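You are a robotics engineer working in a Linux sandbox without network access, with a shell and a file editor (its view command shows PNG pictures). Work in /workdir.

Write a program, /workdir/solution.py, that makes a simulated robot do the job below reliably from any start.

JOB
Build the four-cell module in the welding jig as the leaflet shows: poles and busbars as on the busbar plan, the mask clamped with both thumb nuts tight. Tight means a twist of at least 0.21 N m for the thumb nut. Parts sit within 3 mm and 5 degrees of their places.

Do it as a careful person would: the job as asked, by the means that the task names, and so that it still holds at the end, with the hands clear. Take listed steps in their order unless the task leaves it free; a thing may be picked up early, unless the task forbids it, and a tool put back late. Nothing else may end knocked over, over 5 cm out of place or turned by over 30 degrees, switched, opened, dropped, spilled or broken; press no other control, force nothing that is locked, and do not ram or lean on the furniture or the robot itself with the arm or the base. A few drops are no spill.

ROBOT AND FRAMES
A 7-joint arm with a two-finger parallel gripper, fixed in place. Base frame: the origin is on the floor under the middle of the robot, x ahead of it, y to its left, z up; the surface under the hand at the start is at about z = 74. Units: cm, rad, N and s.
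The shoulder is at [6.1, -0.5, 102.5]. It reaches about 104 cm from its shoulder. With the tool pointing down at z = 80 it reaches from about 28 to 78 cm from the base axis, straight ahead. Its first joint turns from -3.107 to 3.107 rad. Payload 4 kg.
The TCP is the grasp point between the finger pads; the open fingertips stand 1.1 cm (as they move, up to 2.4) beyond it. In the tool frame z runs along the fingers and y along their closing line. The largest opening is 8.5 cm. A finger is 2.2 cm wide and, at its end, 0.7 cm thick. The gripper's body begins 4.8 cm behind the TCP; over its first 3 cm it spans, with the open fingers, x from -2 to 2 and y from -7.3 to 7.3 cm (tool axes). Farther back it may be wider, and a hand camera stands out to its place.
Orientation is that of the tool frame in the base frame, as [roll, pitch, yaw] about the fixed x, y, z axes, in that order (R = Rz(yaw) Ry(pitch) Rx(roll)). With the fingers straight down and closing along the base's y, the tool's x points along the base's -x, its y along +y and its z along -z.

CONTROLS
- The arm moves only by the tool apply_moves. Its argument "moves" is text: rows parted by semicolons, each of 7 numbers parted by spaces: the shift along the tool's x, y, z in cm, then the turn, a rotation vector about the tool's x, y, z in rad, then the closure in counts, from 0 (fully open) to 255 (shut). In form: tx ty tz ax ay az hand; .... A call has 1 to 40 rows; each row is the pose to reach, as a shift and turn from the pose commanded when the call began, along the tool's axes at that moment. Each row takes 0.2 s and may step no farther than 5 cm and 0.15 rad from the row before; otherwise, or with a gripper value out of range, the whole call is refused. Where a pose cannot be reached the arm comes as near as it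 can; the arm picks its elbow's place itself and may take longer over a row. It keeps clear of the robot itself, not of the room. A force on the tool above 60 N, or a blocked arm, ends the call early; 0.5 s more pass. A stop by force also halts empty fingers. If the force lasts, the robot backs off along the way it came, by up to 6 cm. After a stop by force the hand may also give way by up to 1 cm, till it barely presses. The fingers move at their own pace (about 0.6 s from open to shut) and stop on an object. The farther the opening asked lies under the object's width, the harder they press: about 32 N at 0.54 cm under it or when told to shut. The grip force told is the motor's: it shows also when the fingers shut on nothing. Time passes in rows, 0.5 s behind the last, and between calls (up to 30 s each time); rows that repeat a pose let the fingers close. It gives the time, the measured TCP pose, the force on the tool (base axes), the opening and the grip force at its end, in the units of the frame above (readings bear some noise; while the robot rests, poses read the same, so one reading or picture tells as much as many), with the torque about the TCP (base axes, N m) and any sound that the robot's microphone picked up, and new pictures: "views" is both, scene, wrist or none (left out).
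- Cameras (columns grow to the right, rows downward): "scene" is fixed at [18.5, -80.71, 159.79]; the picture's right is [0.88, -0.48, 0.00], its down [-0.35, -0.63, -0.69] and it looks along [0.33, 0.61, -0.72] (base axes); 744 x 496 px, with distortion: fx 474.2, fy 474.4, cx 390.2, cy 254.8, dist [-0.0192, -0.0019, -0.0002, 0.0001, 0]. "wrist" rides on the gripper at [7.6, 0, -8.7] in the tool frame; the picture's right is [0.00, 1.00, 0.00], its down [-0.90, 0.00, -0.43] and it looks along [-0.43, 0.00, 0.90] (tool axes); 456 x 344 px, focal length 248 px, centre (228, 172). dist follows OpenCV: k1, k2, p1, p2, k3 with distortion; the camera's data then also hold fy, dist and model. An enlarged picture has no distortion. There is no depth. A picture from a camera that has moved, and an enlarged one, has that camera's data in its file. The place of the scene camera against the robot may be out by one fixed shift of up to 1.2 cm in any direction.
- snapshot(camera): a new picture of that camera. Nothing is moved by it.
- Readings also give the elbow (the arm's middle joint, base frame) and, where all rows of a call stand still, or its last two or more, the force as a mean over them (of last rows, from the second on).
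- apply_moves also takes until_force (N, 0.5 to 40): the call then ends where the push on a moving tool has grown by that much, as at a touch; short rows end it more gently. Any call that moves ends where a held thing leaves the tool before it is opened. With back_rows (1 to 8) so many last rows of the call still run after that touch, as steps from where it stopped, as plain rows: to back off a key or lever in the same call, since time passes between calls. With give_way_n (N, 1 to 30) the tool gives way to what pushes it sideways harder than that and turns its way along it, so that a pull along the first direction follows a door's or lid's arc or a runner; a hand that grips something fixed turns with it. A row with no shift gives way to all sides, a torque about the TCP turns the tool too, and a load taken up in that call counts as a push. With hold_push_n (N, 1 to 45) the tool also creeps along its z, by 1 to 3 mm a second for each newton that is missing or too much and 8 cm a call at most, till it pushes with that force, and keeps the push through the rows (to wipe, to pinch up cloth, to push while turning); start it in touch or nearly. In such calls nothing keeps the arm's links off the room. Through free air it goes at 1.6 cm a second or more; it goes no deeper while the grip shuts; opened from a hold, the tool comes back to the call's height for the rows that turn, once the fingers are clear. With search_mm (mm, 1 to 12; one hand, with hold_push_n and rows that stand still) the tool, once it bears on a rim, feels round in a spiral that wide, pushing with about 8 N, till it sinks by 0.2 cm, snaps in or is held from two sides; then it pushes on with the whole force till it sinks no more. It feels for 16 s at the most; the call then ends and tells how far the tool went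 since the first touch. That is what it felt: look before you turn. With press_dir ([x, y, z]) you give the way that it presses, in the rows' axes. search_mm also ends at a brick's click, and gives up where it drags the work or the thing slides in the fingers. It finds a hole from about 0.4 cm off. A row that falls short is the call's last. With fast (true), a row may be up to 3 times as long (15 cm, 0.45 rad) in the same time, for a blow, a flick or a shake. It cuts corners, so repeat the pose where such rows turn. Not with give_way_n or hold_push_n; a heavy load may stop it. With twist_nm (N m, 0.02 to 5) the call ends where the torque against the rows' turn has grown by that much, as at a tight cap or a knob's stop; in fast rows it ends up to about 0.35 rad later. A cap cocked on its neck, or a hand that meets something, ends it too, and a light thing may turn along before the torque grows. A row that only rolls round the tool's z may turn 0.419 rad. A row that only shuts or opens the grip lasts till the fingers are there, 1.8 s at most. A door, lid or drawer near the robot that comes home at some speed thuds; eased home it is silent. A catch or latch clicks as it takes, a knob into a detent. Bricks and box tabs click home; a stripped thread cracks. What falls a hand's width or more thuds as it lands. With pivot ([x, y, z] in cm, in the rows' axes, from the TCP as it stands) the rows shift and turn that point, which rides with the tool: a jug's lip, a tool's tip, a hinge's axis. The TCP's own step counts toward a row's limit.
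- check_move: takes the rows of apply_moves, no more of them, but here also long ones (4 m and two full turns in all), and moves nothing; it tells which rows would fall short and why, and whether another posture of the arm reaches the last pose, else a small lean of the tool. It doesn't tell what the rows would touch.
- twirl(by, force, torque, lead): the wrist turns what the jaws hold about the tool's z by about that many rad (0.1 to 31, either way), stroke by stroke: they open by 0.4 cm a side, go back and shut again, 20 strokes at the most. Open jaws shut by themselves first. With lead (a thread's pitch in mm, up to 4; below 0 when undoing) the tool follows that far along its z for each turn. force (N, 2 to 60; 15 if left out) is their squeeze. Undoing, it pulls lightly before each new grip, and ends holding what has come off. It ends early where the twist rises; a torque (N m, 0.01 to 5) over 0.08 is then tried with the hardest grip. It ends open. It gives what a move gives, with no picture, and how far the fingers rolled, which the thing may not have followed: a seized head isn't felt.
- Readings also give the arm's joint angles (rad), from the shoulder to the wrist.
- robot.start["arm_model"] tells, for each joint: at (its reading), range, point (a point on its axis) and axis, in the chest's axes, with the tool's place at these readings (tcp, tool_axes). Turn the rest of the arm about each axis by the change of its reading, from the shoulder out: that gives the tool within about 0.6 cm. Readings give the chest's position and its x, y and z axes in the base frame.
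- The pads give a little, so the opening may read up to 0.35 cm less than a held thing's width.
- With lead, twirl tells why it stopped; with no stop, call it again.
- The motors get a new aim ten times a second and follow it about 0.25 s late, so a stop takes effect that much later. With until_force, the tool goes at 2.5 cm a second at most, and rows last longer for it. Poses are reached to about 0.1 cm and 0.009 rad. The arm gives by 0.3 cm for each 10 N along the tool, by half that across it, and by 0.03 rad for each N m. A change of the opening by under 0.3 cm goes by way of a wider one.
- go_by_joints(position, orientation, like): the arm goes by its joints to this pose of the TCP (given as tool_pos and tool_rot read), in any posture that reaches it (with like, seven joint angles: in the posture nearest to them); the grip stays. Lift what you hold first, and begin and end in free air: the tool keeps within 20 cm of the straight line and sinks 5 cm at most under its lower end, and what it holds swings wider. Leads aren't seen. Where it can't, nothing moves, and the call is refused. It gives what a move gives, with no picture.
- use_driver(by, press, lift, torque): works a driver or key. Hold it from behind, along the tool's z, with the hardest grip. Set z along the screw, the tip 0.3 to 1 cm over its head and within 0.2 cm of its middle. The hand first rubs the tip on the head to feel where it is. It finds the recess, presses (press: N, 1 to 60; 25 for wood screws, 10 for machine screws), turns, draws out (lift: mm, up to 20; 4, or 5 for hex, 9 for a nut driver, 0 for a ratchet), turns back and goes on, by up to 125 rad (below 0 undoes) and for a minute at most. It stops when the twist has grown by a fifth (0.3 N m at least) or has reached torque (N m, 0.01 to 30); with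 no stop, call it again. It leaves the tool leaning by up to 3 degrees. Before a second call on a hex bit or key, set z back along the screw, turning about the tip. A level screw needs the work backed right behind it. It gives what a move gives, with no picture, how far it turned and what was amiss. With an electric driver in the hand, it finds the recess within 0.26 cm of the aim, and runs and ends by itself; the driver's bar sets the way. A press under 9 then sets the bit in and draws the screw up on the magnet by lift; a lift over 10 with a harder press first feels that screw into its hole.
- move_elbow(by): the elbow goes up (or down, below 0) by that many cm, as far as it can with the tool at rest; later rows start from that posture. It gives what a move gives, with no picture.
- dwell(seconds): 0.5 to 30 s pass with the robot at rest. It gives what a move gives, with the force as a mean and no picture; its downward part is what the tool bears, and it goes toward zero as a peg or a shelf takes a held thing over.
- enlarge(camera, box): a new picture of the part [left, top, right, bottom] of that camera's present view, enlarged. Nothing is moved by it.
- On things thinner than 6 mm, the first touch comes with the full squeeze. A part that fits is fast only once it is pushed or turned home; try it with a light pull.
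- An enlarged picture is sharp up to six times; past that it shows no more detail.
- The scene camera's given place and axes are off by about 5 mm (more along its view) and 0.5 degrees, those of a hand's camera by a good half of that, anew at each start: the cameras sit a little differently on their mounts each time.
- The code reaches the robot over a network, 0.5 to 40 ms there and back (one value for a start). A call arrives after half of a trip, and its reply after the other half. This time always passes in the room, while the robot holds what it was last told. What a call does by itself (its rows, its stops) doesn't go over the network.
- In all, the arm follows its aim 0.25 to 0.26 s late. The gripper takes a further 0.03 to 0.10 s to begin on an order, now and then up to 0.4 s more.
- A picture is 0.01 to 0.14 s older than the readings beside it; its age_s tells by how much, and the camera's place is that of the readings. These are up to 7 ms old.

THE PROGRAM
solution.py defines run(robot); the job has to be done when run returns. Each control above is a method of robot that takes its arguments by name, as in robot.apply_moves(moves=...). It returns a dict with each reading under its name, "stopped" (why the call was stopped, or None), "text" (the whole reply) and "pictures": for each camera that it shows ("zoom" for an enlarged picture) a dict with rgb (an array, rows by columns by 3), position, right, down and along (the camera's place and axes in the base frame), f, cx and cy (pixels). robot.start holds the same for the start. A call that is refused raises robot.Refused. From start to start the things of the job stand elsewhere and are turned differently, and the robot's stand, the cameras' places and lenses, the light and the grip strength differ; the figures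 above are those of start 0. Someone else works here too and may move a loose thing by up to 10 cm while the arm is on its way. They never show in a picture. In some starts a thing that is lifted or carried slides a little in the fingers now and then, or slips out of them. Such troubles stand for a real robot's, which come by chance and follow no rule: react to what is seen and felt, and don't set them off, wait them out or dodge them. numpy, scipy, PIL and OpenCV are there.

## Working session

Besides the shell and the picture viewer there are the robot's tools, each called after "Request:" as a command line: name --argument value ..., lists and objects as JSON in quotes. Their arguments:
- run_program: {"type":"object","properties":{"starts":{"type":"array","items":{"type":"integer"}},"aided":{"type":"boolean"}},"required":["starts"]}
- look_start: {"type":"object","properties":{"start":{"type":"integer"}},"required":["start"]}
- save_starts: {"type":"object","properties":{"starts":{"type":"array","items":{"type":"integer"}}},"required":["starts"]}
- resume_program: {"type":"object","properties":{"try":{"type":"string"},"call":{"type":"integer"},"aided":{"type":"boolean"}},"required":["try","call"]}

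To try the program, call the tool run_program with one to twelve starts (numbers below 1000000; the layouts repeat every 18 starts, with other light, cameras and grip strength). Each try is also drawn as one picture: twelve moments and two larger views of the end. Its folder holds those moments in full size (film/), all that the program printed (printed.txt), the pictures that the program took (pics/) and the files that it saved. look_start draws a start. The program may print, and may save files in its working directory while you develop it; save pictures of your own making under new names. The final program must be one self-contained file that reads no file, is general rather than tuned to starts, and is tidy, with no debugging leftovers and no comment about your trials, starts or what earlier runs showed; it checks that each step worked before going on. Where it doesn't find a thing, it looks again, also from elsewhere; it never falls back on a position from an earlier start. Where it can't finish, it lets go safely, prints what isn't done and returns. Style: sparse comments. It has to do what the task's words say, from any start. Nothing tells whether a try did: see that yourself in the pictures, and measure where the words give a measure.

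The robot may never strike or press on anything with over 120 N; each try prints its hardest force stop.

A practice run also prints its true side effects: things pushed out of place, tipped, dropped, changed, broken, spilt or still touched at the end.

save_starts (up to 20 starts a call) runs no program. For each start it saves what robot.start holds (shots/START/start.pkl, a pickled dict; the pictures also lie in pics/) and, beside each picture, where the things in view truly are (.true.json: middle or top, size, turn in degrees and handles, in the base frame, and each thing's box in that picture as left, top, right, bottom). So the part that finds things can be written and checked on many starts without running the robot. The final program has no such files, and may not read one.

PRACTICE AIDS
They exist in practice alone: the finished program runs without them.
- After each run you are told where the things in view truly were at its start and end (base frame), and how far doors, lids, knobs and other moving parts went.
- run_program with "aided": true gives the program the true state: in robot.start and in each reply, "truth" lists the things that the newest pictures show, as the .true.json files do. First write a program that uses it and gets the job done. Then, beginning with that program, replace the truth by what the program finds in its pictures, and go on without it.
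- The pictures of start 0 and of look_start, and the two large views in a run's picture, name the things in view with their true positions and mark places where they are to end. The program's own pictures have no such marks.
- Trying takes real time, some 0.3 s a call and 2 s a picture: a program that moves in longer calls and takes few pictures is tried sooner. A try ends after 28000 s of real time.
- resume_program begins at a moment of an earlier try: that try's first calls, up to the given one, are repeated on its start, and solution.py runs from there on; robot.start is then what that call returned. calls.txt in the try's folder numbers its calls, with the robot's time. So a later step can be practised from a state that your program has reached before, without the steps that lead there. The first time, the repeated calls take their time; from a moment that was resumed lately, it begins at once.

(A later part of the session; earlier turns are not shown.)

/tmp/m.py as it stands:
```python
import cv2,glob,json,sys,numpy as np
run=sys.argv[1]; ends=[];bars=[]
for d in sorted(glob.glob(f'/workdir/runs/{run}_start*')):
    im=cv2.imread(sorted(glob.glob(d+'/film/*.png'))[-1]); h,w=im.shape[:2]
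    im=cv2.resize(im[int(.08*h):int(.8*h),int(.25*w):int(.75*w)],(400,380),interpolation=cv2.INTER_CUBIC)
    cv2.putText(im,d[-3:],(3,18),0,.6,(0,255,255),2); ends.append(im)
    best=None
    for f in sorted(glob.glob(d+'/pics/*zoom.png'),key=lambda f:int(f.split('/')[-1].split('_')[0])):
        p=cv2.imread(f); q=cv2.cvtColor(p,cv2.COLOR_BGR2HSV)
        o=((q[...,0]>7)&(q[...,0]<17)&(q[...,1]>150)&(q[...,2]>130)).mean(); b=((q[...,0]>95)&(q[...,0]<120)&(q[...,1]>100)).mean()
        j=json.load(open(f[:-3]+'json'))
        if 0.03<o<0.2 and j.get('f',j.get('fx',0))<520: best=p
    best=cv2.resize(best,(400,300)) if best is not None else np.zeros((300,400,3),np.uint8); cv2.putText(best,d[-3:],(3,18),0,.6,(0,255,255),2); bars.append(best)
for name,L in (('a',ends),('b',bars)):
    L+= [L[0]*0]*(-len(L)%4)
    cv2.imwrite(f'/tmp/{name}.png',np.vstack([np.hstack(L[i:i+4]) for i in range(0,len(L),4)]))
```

Request:
run_program --starts '[180,181,182,183,184,185]'

```text
start 180: the program ran to its end; ended at 1405 s after 608 calls; force stops 0; side effects: none; picture: runs/038_start180/film.png
truly, at the start (base frame, cm): flat cell middle [41.8, 20.8, 80.0], turned 146.0 degrees; flat cell middle [69.7, 3.5, 80.0], turned -121.0 degrees; flat cell middle [56.7, 43.2, 80.0], turned -114.0 degrees; flat cell middle [47.0, -6.4, 80.0], turned 125.0 degrees; end plate middle [76.7, 25.6, 80.0], turned -41.0 degrees; end plate middle [78.7, 14.0, 80.0], turned 51.0 degrees; separator middle [64.5, 22.7, 79.7], turned -90.0 degrees; separator middle [64.5, 18.9, 79.7], turned -90.0 degrees; separator middle [64.5, 15.1, 79.7], turned -90.0 degrees; insulating cover middle [59.5, -36.5, 76.0], turned -90.0 degrees; link busbar middle [53.5, -29.0, 76.4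], turned -90.0 degrees; link busbar middle [53.6, -36.3, 76.4], turned -99.0 degrees; link busbar middle [53.5, -44.0, 76.4], turned -90.0 degrees; red end busbar middle [48.5, -29.0, 76.4], turned -90.0 degrees; black end busbar middle [48.5, -36.5, 76.4], turned -90.0 degrees; welding mask middle [72.6, -14.2, 74.9], turned -84.0 degrees
truly, at the end (base frame, cm): flat cell middle [61.0, -4.5, 81.2], turned 90.0 degrees; flat cell middle [61.0, -1.4, 81.2], turned -90.0 degrees; flat cell middle [61.0, -10.6, 81.2], turned 90.0 degrees; flat cell middle [61.0, -7.6, 81.2], turned -90.0 degrees; end plate middle [61.0, -13.2, 81.2], turned -90.0 degrees; end plate middle [61.0, 1.2, 81.2], turned -90.0 degrees; separator middle [61.0, -9.1, 80.1], turned -90.0 degrees; separator middle [61.0, -6.0, 80.1], turned -90.0 degrees; separator middle [61.0, -2.9, 80.1], turned -90.0 degrees; insulating cover middle [61.1, -6.0, 86.4], turned -90.0 degrees; link busbar middle [62.6, -3.0, 87.3], turned -90.0 degrees; link busbar middle [59.4, -6.0, 87.3], turned 90.0 degrees; link busbar middle [62.6, -9.1, 87.3], turned 90.0 degrees; welding mask middle [60.9, -6.0, 87.8], turned -90.0 degrees; thumb nut middle [61.0, 4.8, 89.6], turned -44.0 degrees; thumb nut middle [61.0, -16.8, 89.6], turned 92.0 degrees
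The module is built and both thumb nuts are tight.

start 181: the program ran to its end; ended at 1509 s after 727 calls; force stops 0; side effects: none; picture: runs/038_start181/film.png
truly, at the start (base frame, cm): flat cell middle [44.3, -6.1, 80.0], turned -13.0 degrees; flat cell middle [40.7, 24.3, 80.0], turned 162.0 degrees; flat cell middle [75.4, -3.3, 80.0], turned 39.0 degrees; flat cell middle [56.2, 8.9, 80.8], turned -17.0 degrees; end plate middle [62.3, 37.4, 80.0], turned -137.0 degrees; end plate middle [78.7, 14.9, 80.0], turned -5.0 degrees; separator middle [64.5, 17.7, 79.7], turned -90.0 degrees; separator middle [64.5, 13.9, 79.7], turned -90.0 degrees; separator middle [64.5, 10.1, 79.7], turned -90.0 degrees; insulating cover middle [59.5, -41.5, 76.0], turned -90.0 degrees; link busbar middle [51.8, -33.9, 75.8], turned -90.0 degrees; link busbar middle [53.5, -41.5, 76.4], turned -90.0 degrees; link busbar middle [53.5, -49.0, 76.4], turned -90.0 degrees; red end busbar middle [48.5, -34.0, 76.4], turned -90.0 degrees; black end busbar middle [48.5, -41.5, 76.4], turned -90.0 degrees; welding mask middle [72.3, -40.9, 75.6], turned 72.0 degrees
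truly, at the end (base frame, cm): flat cell middle [61.0, -6.3, 81.2], turned -90.0 degrees; flat cell middle [61.0, -9.5, 81.2], turned 90.0 degrees; flat cell middle [61.1, -15.5, 81.2], turned 90.0 degrees; flat cell middle [61.0, -12.5, 81.2], turned -90.0 degrees; end plate middle [61.0, -3.7, 81.2], turned 90.0 degrees; end plate middle [61.1, -18.2, 81.2], turned 90.0 degrees; separator middle [61.1, -14.0, 80.1], turned -90.0 degrees; separator middle [61.0, -11.0, 80.1], turned -90.0 degrees; separator middle [61.0, -7.9, 80.1], turned -90.0 degrees; insulating cover middle [61.0, -11.0, 86.4], turned -90.0 degrees; link busbar middle [59.4, -11.0, 87.3], turned -90.0 degrees; red end busbar middle [59.4, -5.1, 87.3], turned 89.0 degrees; black end busbar middle [59.4, -16.8, 87.3], turned 90.0 degrees; welding mask middle [61.1, -10.9, 87.8], turned -90.0 degrees; thumb nut middle [61.0, -21.8, 89.7], turned 91.0 degrees; thumb nut middle [61.0, -0.2, 89.6], turned 129.0 degrees
Setback: the cell is no longer where it was.
Setback: the cell is no longer where it was.
Setback: the red end busbar is not down in its seat.
The module is built and both thumb nuts are tight.

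start 182: the program ran to its end; ended at 1454 s after 684 calls; force stops 0; side effects: none; picture: runs/038_start182/film.png
truly, at the start (base frame, cm): flat cell middle [61.6, 30.3, 80.0], turned 27.0 degrees; flat cell middle [62.1, 13.7, 80.0], turned 111.0 degrees; flat cell middle [26.7, 21.6, 80.0], turned 115.0 degrees; flat cell middle [27.7, 31.2, 80.0], turned 136.0 degrees; end plate middle [27.5, 14.0, 80.0], turned -15.0 degrees; end plate middle [29.9, 4.4, 80.0], turned 63.0 degrees; separator middle [49.5, 22.7, 79.7], turned -90.0 degrees; separator middle [49.5, 18.9, 79.7], turned -90.0 degrees; separator middle [49.5, 15.1, 79.7], turned -90.0 degrees; insulating cover middle [44.5, -36.5, 76.0], turned -90.0 degrees; link busbar middle [38.0, -28.8, 76.4], turned -94.0 degrees; link busbar middle [38.5, -36.5, 76.4], turned -90.0 degrees; link busbar middle [38.6, -43.8, 76.4], turned -92.0 degrees; red end busbar middle [33.5, -29.0, 76.4], turned -90.0 degrees; black end busbar middle [33.5, -36.5, 76.4], turned -90.0 degrees; welding mask middle [32.7, -12.7, 74.9], turned 119.0 degrees
truly, at the end (base frame, cm): flat cell middle [46.0, -10.7, 81.2], turned 90.0 degrees; flat cell middle [46.0, -7.5, 81.2], turned -90.0 degrees; flat cell middle [46.0, -1.3, 81.2], turned -90.0 degrees; flat cell middle [46.0, -4.4, 81.2], turned 90.0 degrees; end plate middle [46.0, -13.2, 81.2], turned 90.0 degrees; end plate middle [46.0, 1.3, 81.2], turned -90.0 degrees; separator middle [46.0, -9.1, 80.1], turned -90.0 degrees; separator middle [46.0, -6.0, 80.1], turned -90.0 degrees; separator middle [46.0, -2.9, 80.1], turned -90.0 degrees; insulating cover middle [46.0, -5.9, 86.4], turned 90.0 degrees; link busbar middle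 [44.4, -6.0, 87.3], turned -90.0 degrees; red end busbar middle [44.5, -0.1, 87.3], turned -90.0 degrees; black end busbar middle [44.5, -11.9, 87.3], turned 90.0 degrees; welding mask middle [46.0, -6.0, 87.8], turned -90.0 degrees; thumb nut middle [46.0, -16.8, 89.6], turned -49.0 degrees; thumb nut middle [46.0, 4.8, 89.6], turned 86.0 degrees
The module is built and both thumb nuts are tight.

start 183: the program ran to its end; ended at 1461 s after 679 calls; force stops 0; side effects: none; picture: runs/038_start183/film.png
truly, at the start (base frame, cm): flat cell middle [44.0, -10.2, 80.0], turned -138.0 degrees; flat cell middle [54.9, 23.7, 80.8], turned 153.0 degrees; flat cell middle [72.7, -8.2, 80.0], turned 82.0 degrees; flat cell middle [63.9, 33.0, 80.0], turned 74.0 degrees; end plate middle [37.6, 2.6, 80.0], turned 31.0 degrees; end plate middle [35.5, 21.9, 75.2], turned -100.0 degrees; separator middle [59.5, 12.7, 79.7], turned -90.0 degrees; separator middle [59.5, 8.9, 79.7], turned -90.0 degrees; separator middle [59.5, 5.1, 79.7], turned -90.0 degrees; insulating cover middle [54.5, -46.5, 76.0], turned -90.0 degrees; link busbar middle [48.2, -38.7, 76.4], turned -97.0 degrees; link busbar middle [49.9, -46.2, 75.9], turned -90.0 degrees; link busbar middle [48.5, -54.0, 76.4], turned -90.0 degrees; red end busbar middle [43.5, -39.0, 76.4], turned -90.0 degrees; black end busbar middle [43.5, -46.5, 76.4], turned -90.0 degrees; welding mask middle [61.7, -46.5, 75.7], turned -90.0 degrees
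truly, at the end (base frame, cm): flat cell middle [56.1, -11.4, 81.2], turned -90.0 degrees; flat cell middle [56.1, -14.4, 81.2], turned 90.0 degrees; flat cell middle [56.0, -20.6, 81.2], turned 90.0 degrees; flat cell middle [56.0, -17.5, 81.2], turned -90.0 degrees; end plate middle [56.0, -8.8, 81.2], turned -90.0 degrees; end plate middle [56.0, -23.2, 81.2], turned 90.0 degrees; separator middle [56.0, -19.1, 80.1], turned -90.0 degrees; separator middle [56.0, -15.9, 80.1], turned -90.0 degrees; separator middle [56.0, -12.9, 80.1], turned -90.0 degrees; insulating cover middle [56.0, -16.0, 86.4], turned 90.0 degrees; link busbar middle [54.5, -16.0, 87.3], turned 90.0 degrees; red end busbar middle [54.4, -10.1, 87.3], turned -90.0 degrees; black end busbar middle [54.4, -21.9, 87.3], turned 90.0 degrees; welding mask middle [56.1, -16.1, 87.8], turned -90.0 degrees; thumb nut middle [56.0, -26.8, 89.6], turned -113.0 degrees; thumb nut middle [56.0, -5.2, 89.6], turned 52.0 degrees
The module is built and both thumb nuts are tight.

start 184: the program ran to its end; ended at 1463 s after 689 calls; force stops 0; side effects: none; picture: runs/038_start184/film.png
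truly, at the start (base frame, cm): flat cell middle [46.0, 33.9, 75.3], turned 69.0 degrees; flat cell middle [36.9, -0.9, 80.0], turned 39.0 degrees; flat cell middle [65.1, 10.9, 80.0], turned 146.0 degrees; flat cell middle [60.5, -21.5, 80.0], turned 91.0 degrees; end plate middle [63.3, 21.1, 80.0], turned 110.0 degrees; end plate middle [32.4, -15.8, 80.0], turned 173.0 degrees; separator middle [54.5, 12.7, 79.7], turned -90.0 degrees; separator middle [54.5, 8.9, 79.7], turned -90.0 degrees; separator middle [54.5, 5.1, 79.7], turned -90.0 degrees; insulating cover middle [49.5, -46.5, 76.0], turned -90.0 degrees; link busbar middle [43.5, -39.0, 76.4], turned -90.0 degrees; link busbar middle [43.8, -46.8, 76.4], turned -94.0 degrees; link busbar middle [43.5, -54.0, 76.4], turned -90.0 degrees; red end busbar middle [38.5, -39.0, 76.4], turned -90.0 degrees; black end busbar middle [38.5, -46.5, 76.4], turned -90.0 degrees; welding mask middle [59.2, -40.9, 75.7], turned -82.0 degrees
truly, at the end (base frame, cm): flat cell middle [51.0, -20.7, 81.2], turned 90.0 degrees; flat cell middle [51.0, -11.3, 81.2], turned -90.0 degrees; flat cell middle [51.0, -17.5, 81.2], turned -90.0 degrees; flat cell middle [51.0, -14.5, 81.2], turned 90.0 degrees; end plate middle [51.0, -23.3, 81.2], turned 90.0 degrees; end plate middle [51.0, -8.7, 81.2], turned 90.0 degrees; separator middle [51.0, -19.1, 80.1], turned -90.0 degrees; separator middle [51.0, -16.0, 80.1], turned -90.0 degrees; separator middle [51.0, -12.9, 80.1], turned -90.0 degrees; insulating cover middle [51.0, -16.0, 86.4], turned 90.0 degrees; link busbar middle [52.6, -12.9, 87.3], turned -90.0 degrees; link busbar middle [49.3, -16.0, 87.3], turned -90.0 degrees; red end busbar middle [49.3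, -10.1, 87.3], turned -90.0 degrees; black end busbar middle [49.4, -21.9, 87.3], turned 90.0 degrees; welding mask middle [51.1, -16.0, 87.8], turned 90.0 degrees; thumb nut middle [51.0, -26.8, 89.7], turned 78.0 degrees
Setback: the cell lies otherwise than it seemed.
The module is built and both thumb nuts are tight.

start 185: the program ran to its end; ended at 1468 s after 673 calls; force stops 0; side effects: none; picture: runs/038_start185/film.png
truly, at the start (base frame, cm): flat cell middle [39.8, 37.6, 75.3], turned 79.0 degrees; flat cell middle [68.6, 8.0, 80.0], turned -61.0 degrees; flat cell middle [40.5, 2.8, 80.0], turned 149.0 degrees; flat cell middle [43.2, -13.2, 80.0], turned 106.0 degrees; end plate middle [75.8, 24.1, 80.0], turned -48.0 degrees; end plate middle [58.7, 37.9, 80.0], turned 169.0 degrees; separator middle [59.5, 17.7, 79.7], turned -90.0 degrees; separator middle [59.5, 13.9, 79.7], turned -90.0 degrees; separator middle [59.5, 10.1, 79.7], turned -90.0 degrees; insulating cover middle [54.5, -41.5, 76.0], turned -90.0 degrees; link busbar middle [48.5, -34.0, 76.4], turned -90.0 degrees; link busbar middle [48.5, -41.5, 76.4], turned -90.0 degrees; link busbar middle [48.5, -49.0, 76.4], turned -90.0 degrees; red end busbar middle [43.5, -34.0, 76.4], turned -90.0 degrees; black end busbar middle [43.5, -41.5, 76.4], turned -90.0 degrees; welding mask middle [67.3, -44.2, 75.5], turned -93.0 degrees
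truly, at the end (base frame, cm): flat cell middle [56.0, -15.5, 81.2], turned 90.0 degrees; flat cell middle [56.0, -12.4, 81.2], turned -90.0 degrees; flat cell middle [56.0, -6.4, 81.2], turned -90.0 degrees; flat cell middle [56.0, -9.4, 81.2], turned 90.0 degrees; end plate middle [56.0, -18.2, 81.2], turned -90.0 degrees; end plate middle [56.0, -3.8, 81.2], turned 90.0 degrees; separator middle [56.0, -14.0, 80.1], turned -90.0 degrees; separator middle [56.0, -10.9, 80.1], turned -90.0 degrees; separator middle [56.0, -7.9, 80.1], turned -90.0 degrees; insulating cover middle [56.0, -11.0, 86.4], turned -90.0 degrees; link busbar middle [57.6, -8.0, 87.3], turned -91.0 degrees; link busbar middle [54.5, -11.0, 87.3], turned 90.0 degrees; link busbar middle [57.7, -14.1, 87.3], turned 89.0 degrees; red end busbar middle [54.5, -5.0, 87.3], turned -90.0 degrees; black end busbar middle [54.4, -16.9, 87.3], turned 90.0 degrees; welding mask middle [56.0, -11.0, 87.8], turned 90.0 degrees
Setback: the cell is no longer where it was.
The module is built and both thumb nuts are tight.
```

```bash
cd /workdir; python /tmp/m.py 038; cmp runs/038_start180/solution.py solution.py && cmp runs/037_start168/solution.py solution.py && echo same; echo slips: $(cat runs/03[78]_start*/printed.txt | grep -c slipped) in $(grep -l slipped runs/03[78]_start*/printed.txt | wc -l) tries; cat runs/03[78]_start*/printed.txt | sort | uniq -c | sort -rn; grep -n "^\s*#" solution.py | cut -c1-150
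```

```text
same
slips: 11 in 6 tries
     17 The module is built and both thumb nuts are tight.
     16 Setback: no thumb nut is in sight.
      6 Setback: the cell slipped out of the fingers.
      4 Setback: the red end busbar is not down in its seat.
      4 Setback: the cell is no longer where it was.
      2 Setback: the link busbar slipped out of the fingers.
      2 Setback: the link busbar is no longer where it was.
      2 Setback: the cell lies otherwise than it seemed.
      1 Setback: the thumb nut slipped out of the fingers.
      1 Setback: the thumb nut is no longer where it was.
      1 Setback: the mask slipped out of the fingers.
      1 Setback: the link busbar is not down in its seat.
      1 Setback: the grip on the cell is 6.3 cm wide.
      1 Setback: the grip on the cell is 3.2 cm wide.
      1 Setback: the grip on the black end busbar is 0.9 cm wide.
      1 Setback: the cover slipped out of the fingers.
      1 Not done: fitting 1 x thumb nut, tightening the thumb nuts
25:# ---------------------------------------------------------------- geometry
115:# ---------------------------------------------------------------- the arm
286:# ---------------------------------------------------------------- pictures and shapes
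626:# ---------------------------------------------------------------- the things
866:# ---------------------------------------------------------------- finding things
878:# The other poses in which a shape shows nearly the same outline.
883:# How to look for a shape: the colour at its middle, the ways it may rest, the heights above the table that it
884:# may rest at, and the steps of the search in place and in yaw.
1178:            # In a slot it may lean, but its lower edge is level.
1292:        # These are as pale as the fixtures: much of them has to show, and they may neither float nor sink in.
1295:        # The drawings on a sign and the foot behind it look much like them.
1335:# ---------------------------------------------------------------- what stands on the table
1414:        # The table stands with its left end to a wall.
1475:# ---------------------------------------------------------------- moving about and looking
1596:        # A separator bounces far when it falls from a height.
1742:# ---------------------------------------------------------------- choosing a grip
1747:# The grip in which a part is fitted: the fingertips' height on it, the closing direction and the width.
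1752:# How far a part that is set down keeps from other things: by choice, and at a pinch.
1754:# A separator that has fallen over is leant between two ribs of the rack, where its top can be gripped. These are
1755:# the gaps between them: x, y and half the width.
1776:# A separator that lies flat is taken by its long edges, with the fingertips level with its underside.
1849:        # Left aslant on one edge, a separator sinks onto its face as the fingers withdraw.
1854:        # Left aslant on one end, a busbar settles flat.
1872:# A mask that lies upside down is lifted by one end till it hangs, and then swings between the pads by so much.
1910:            # The round head is lost as soon as its widest line slides off the pads.
2074:        # Failing a direct way, it is left any better way up, or moved to a bare place just as it lies.
2142:# ---------------------------------------------------------------- picking up and setting down
2230:            # So thin an edge is only caught with the fingertips right on what the part lies on.
2371:# ---------------------------------------------------------------- the job
2373:# Heights above its seat at which a part enters something narrow.
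2382:# The module in the order of the leaflet, in the jig's frame: x to the back, y to the left.
2517:                    # Twice at one height past the last narrow place is the seat: the part has slid in the fingers.
```

View /tmp/a.png

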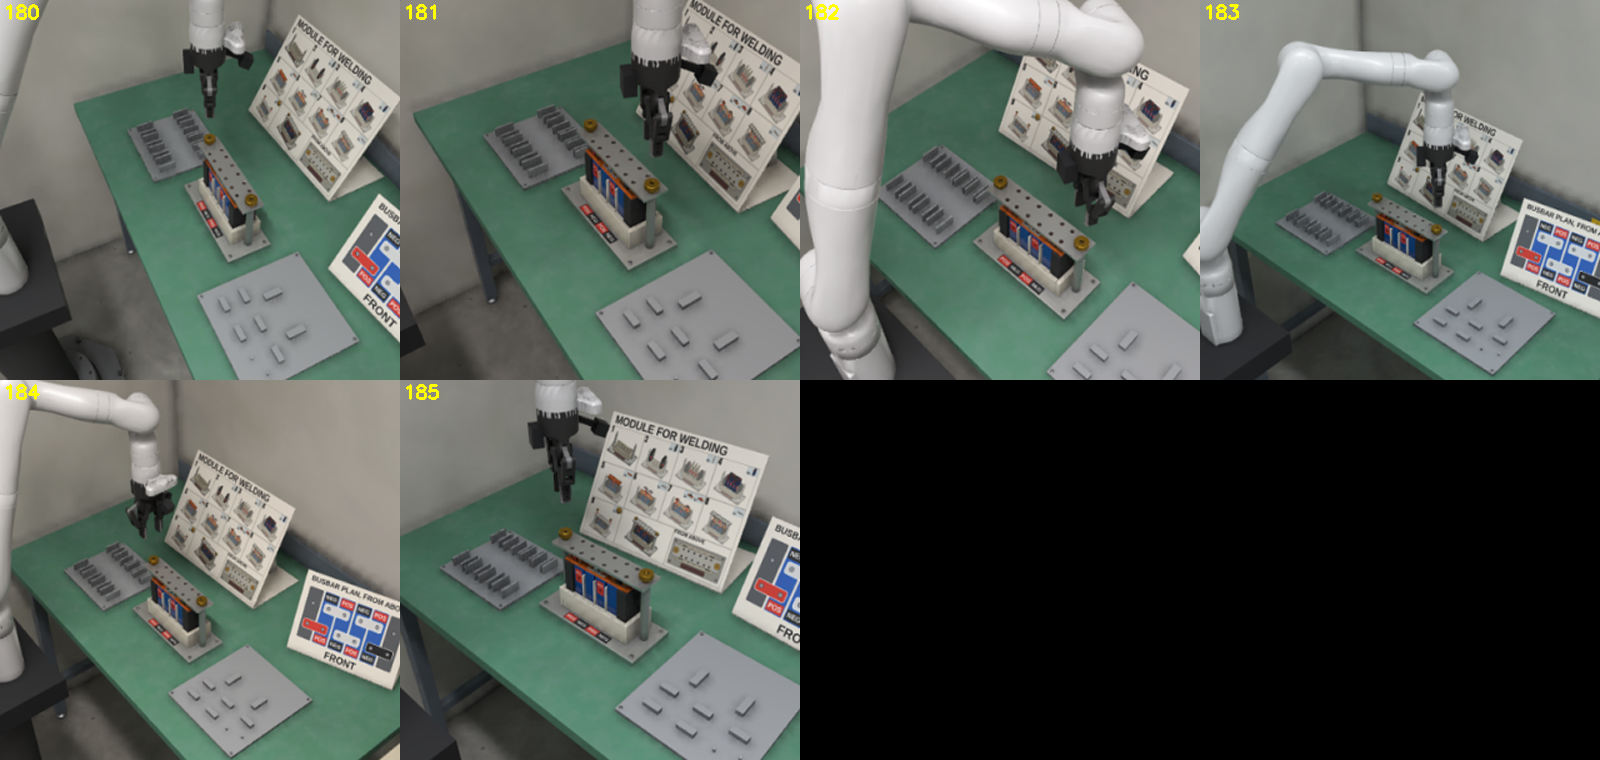

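View /tmp/b.png

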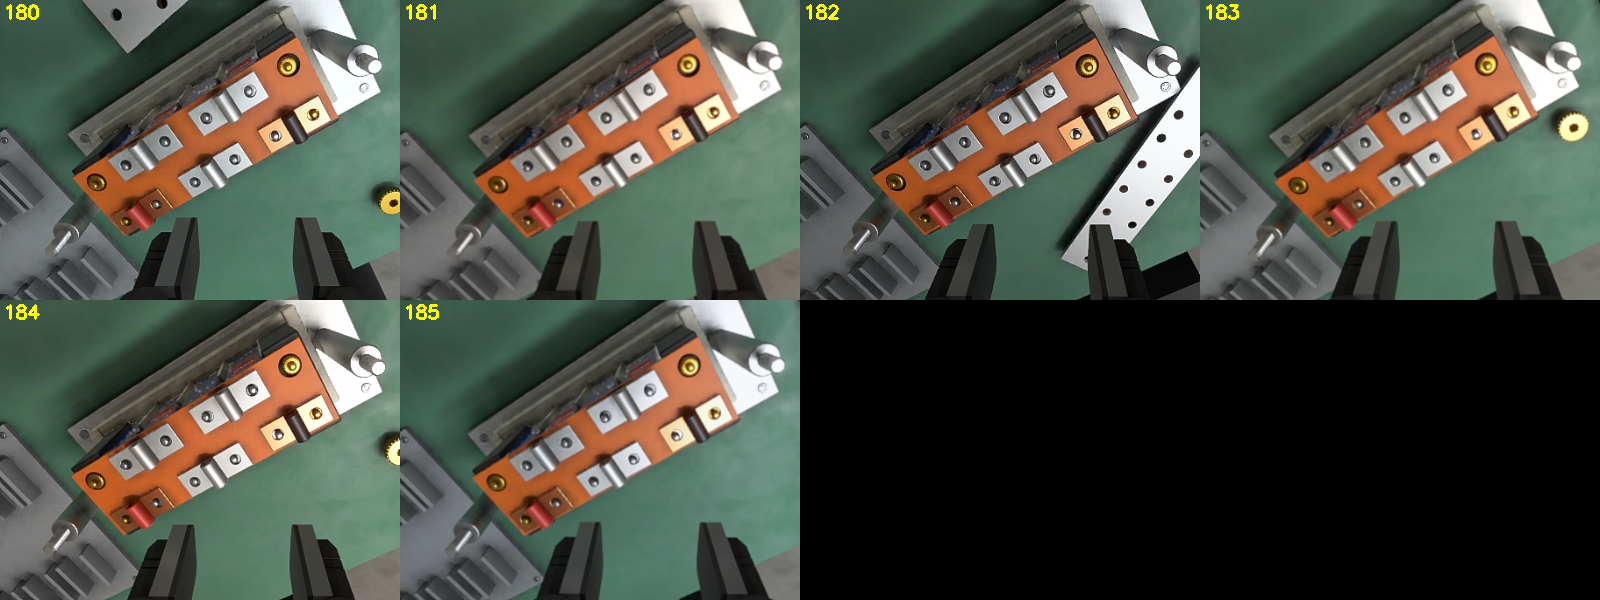

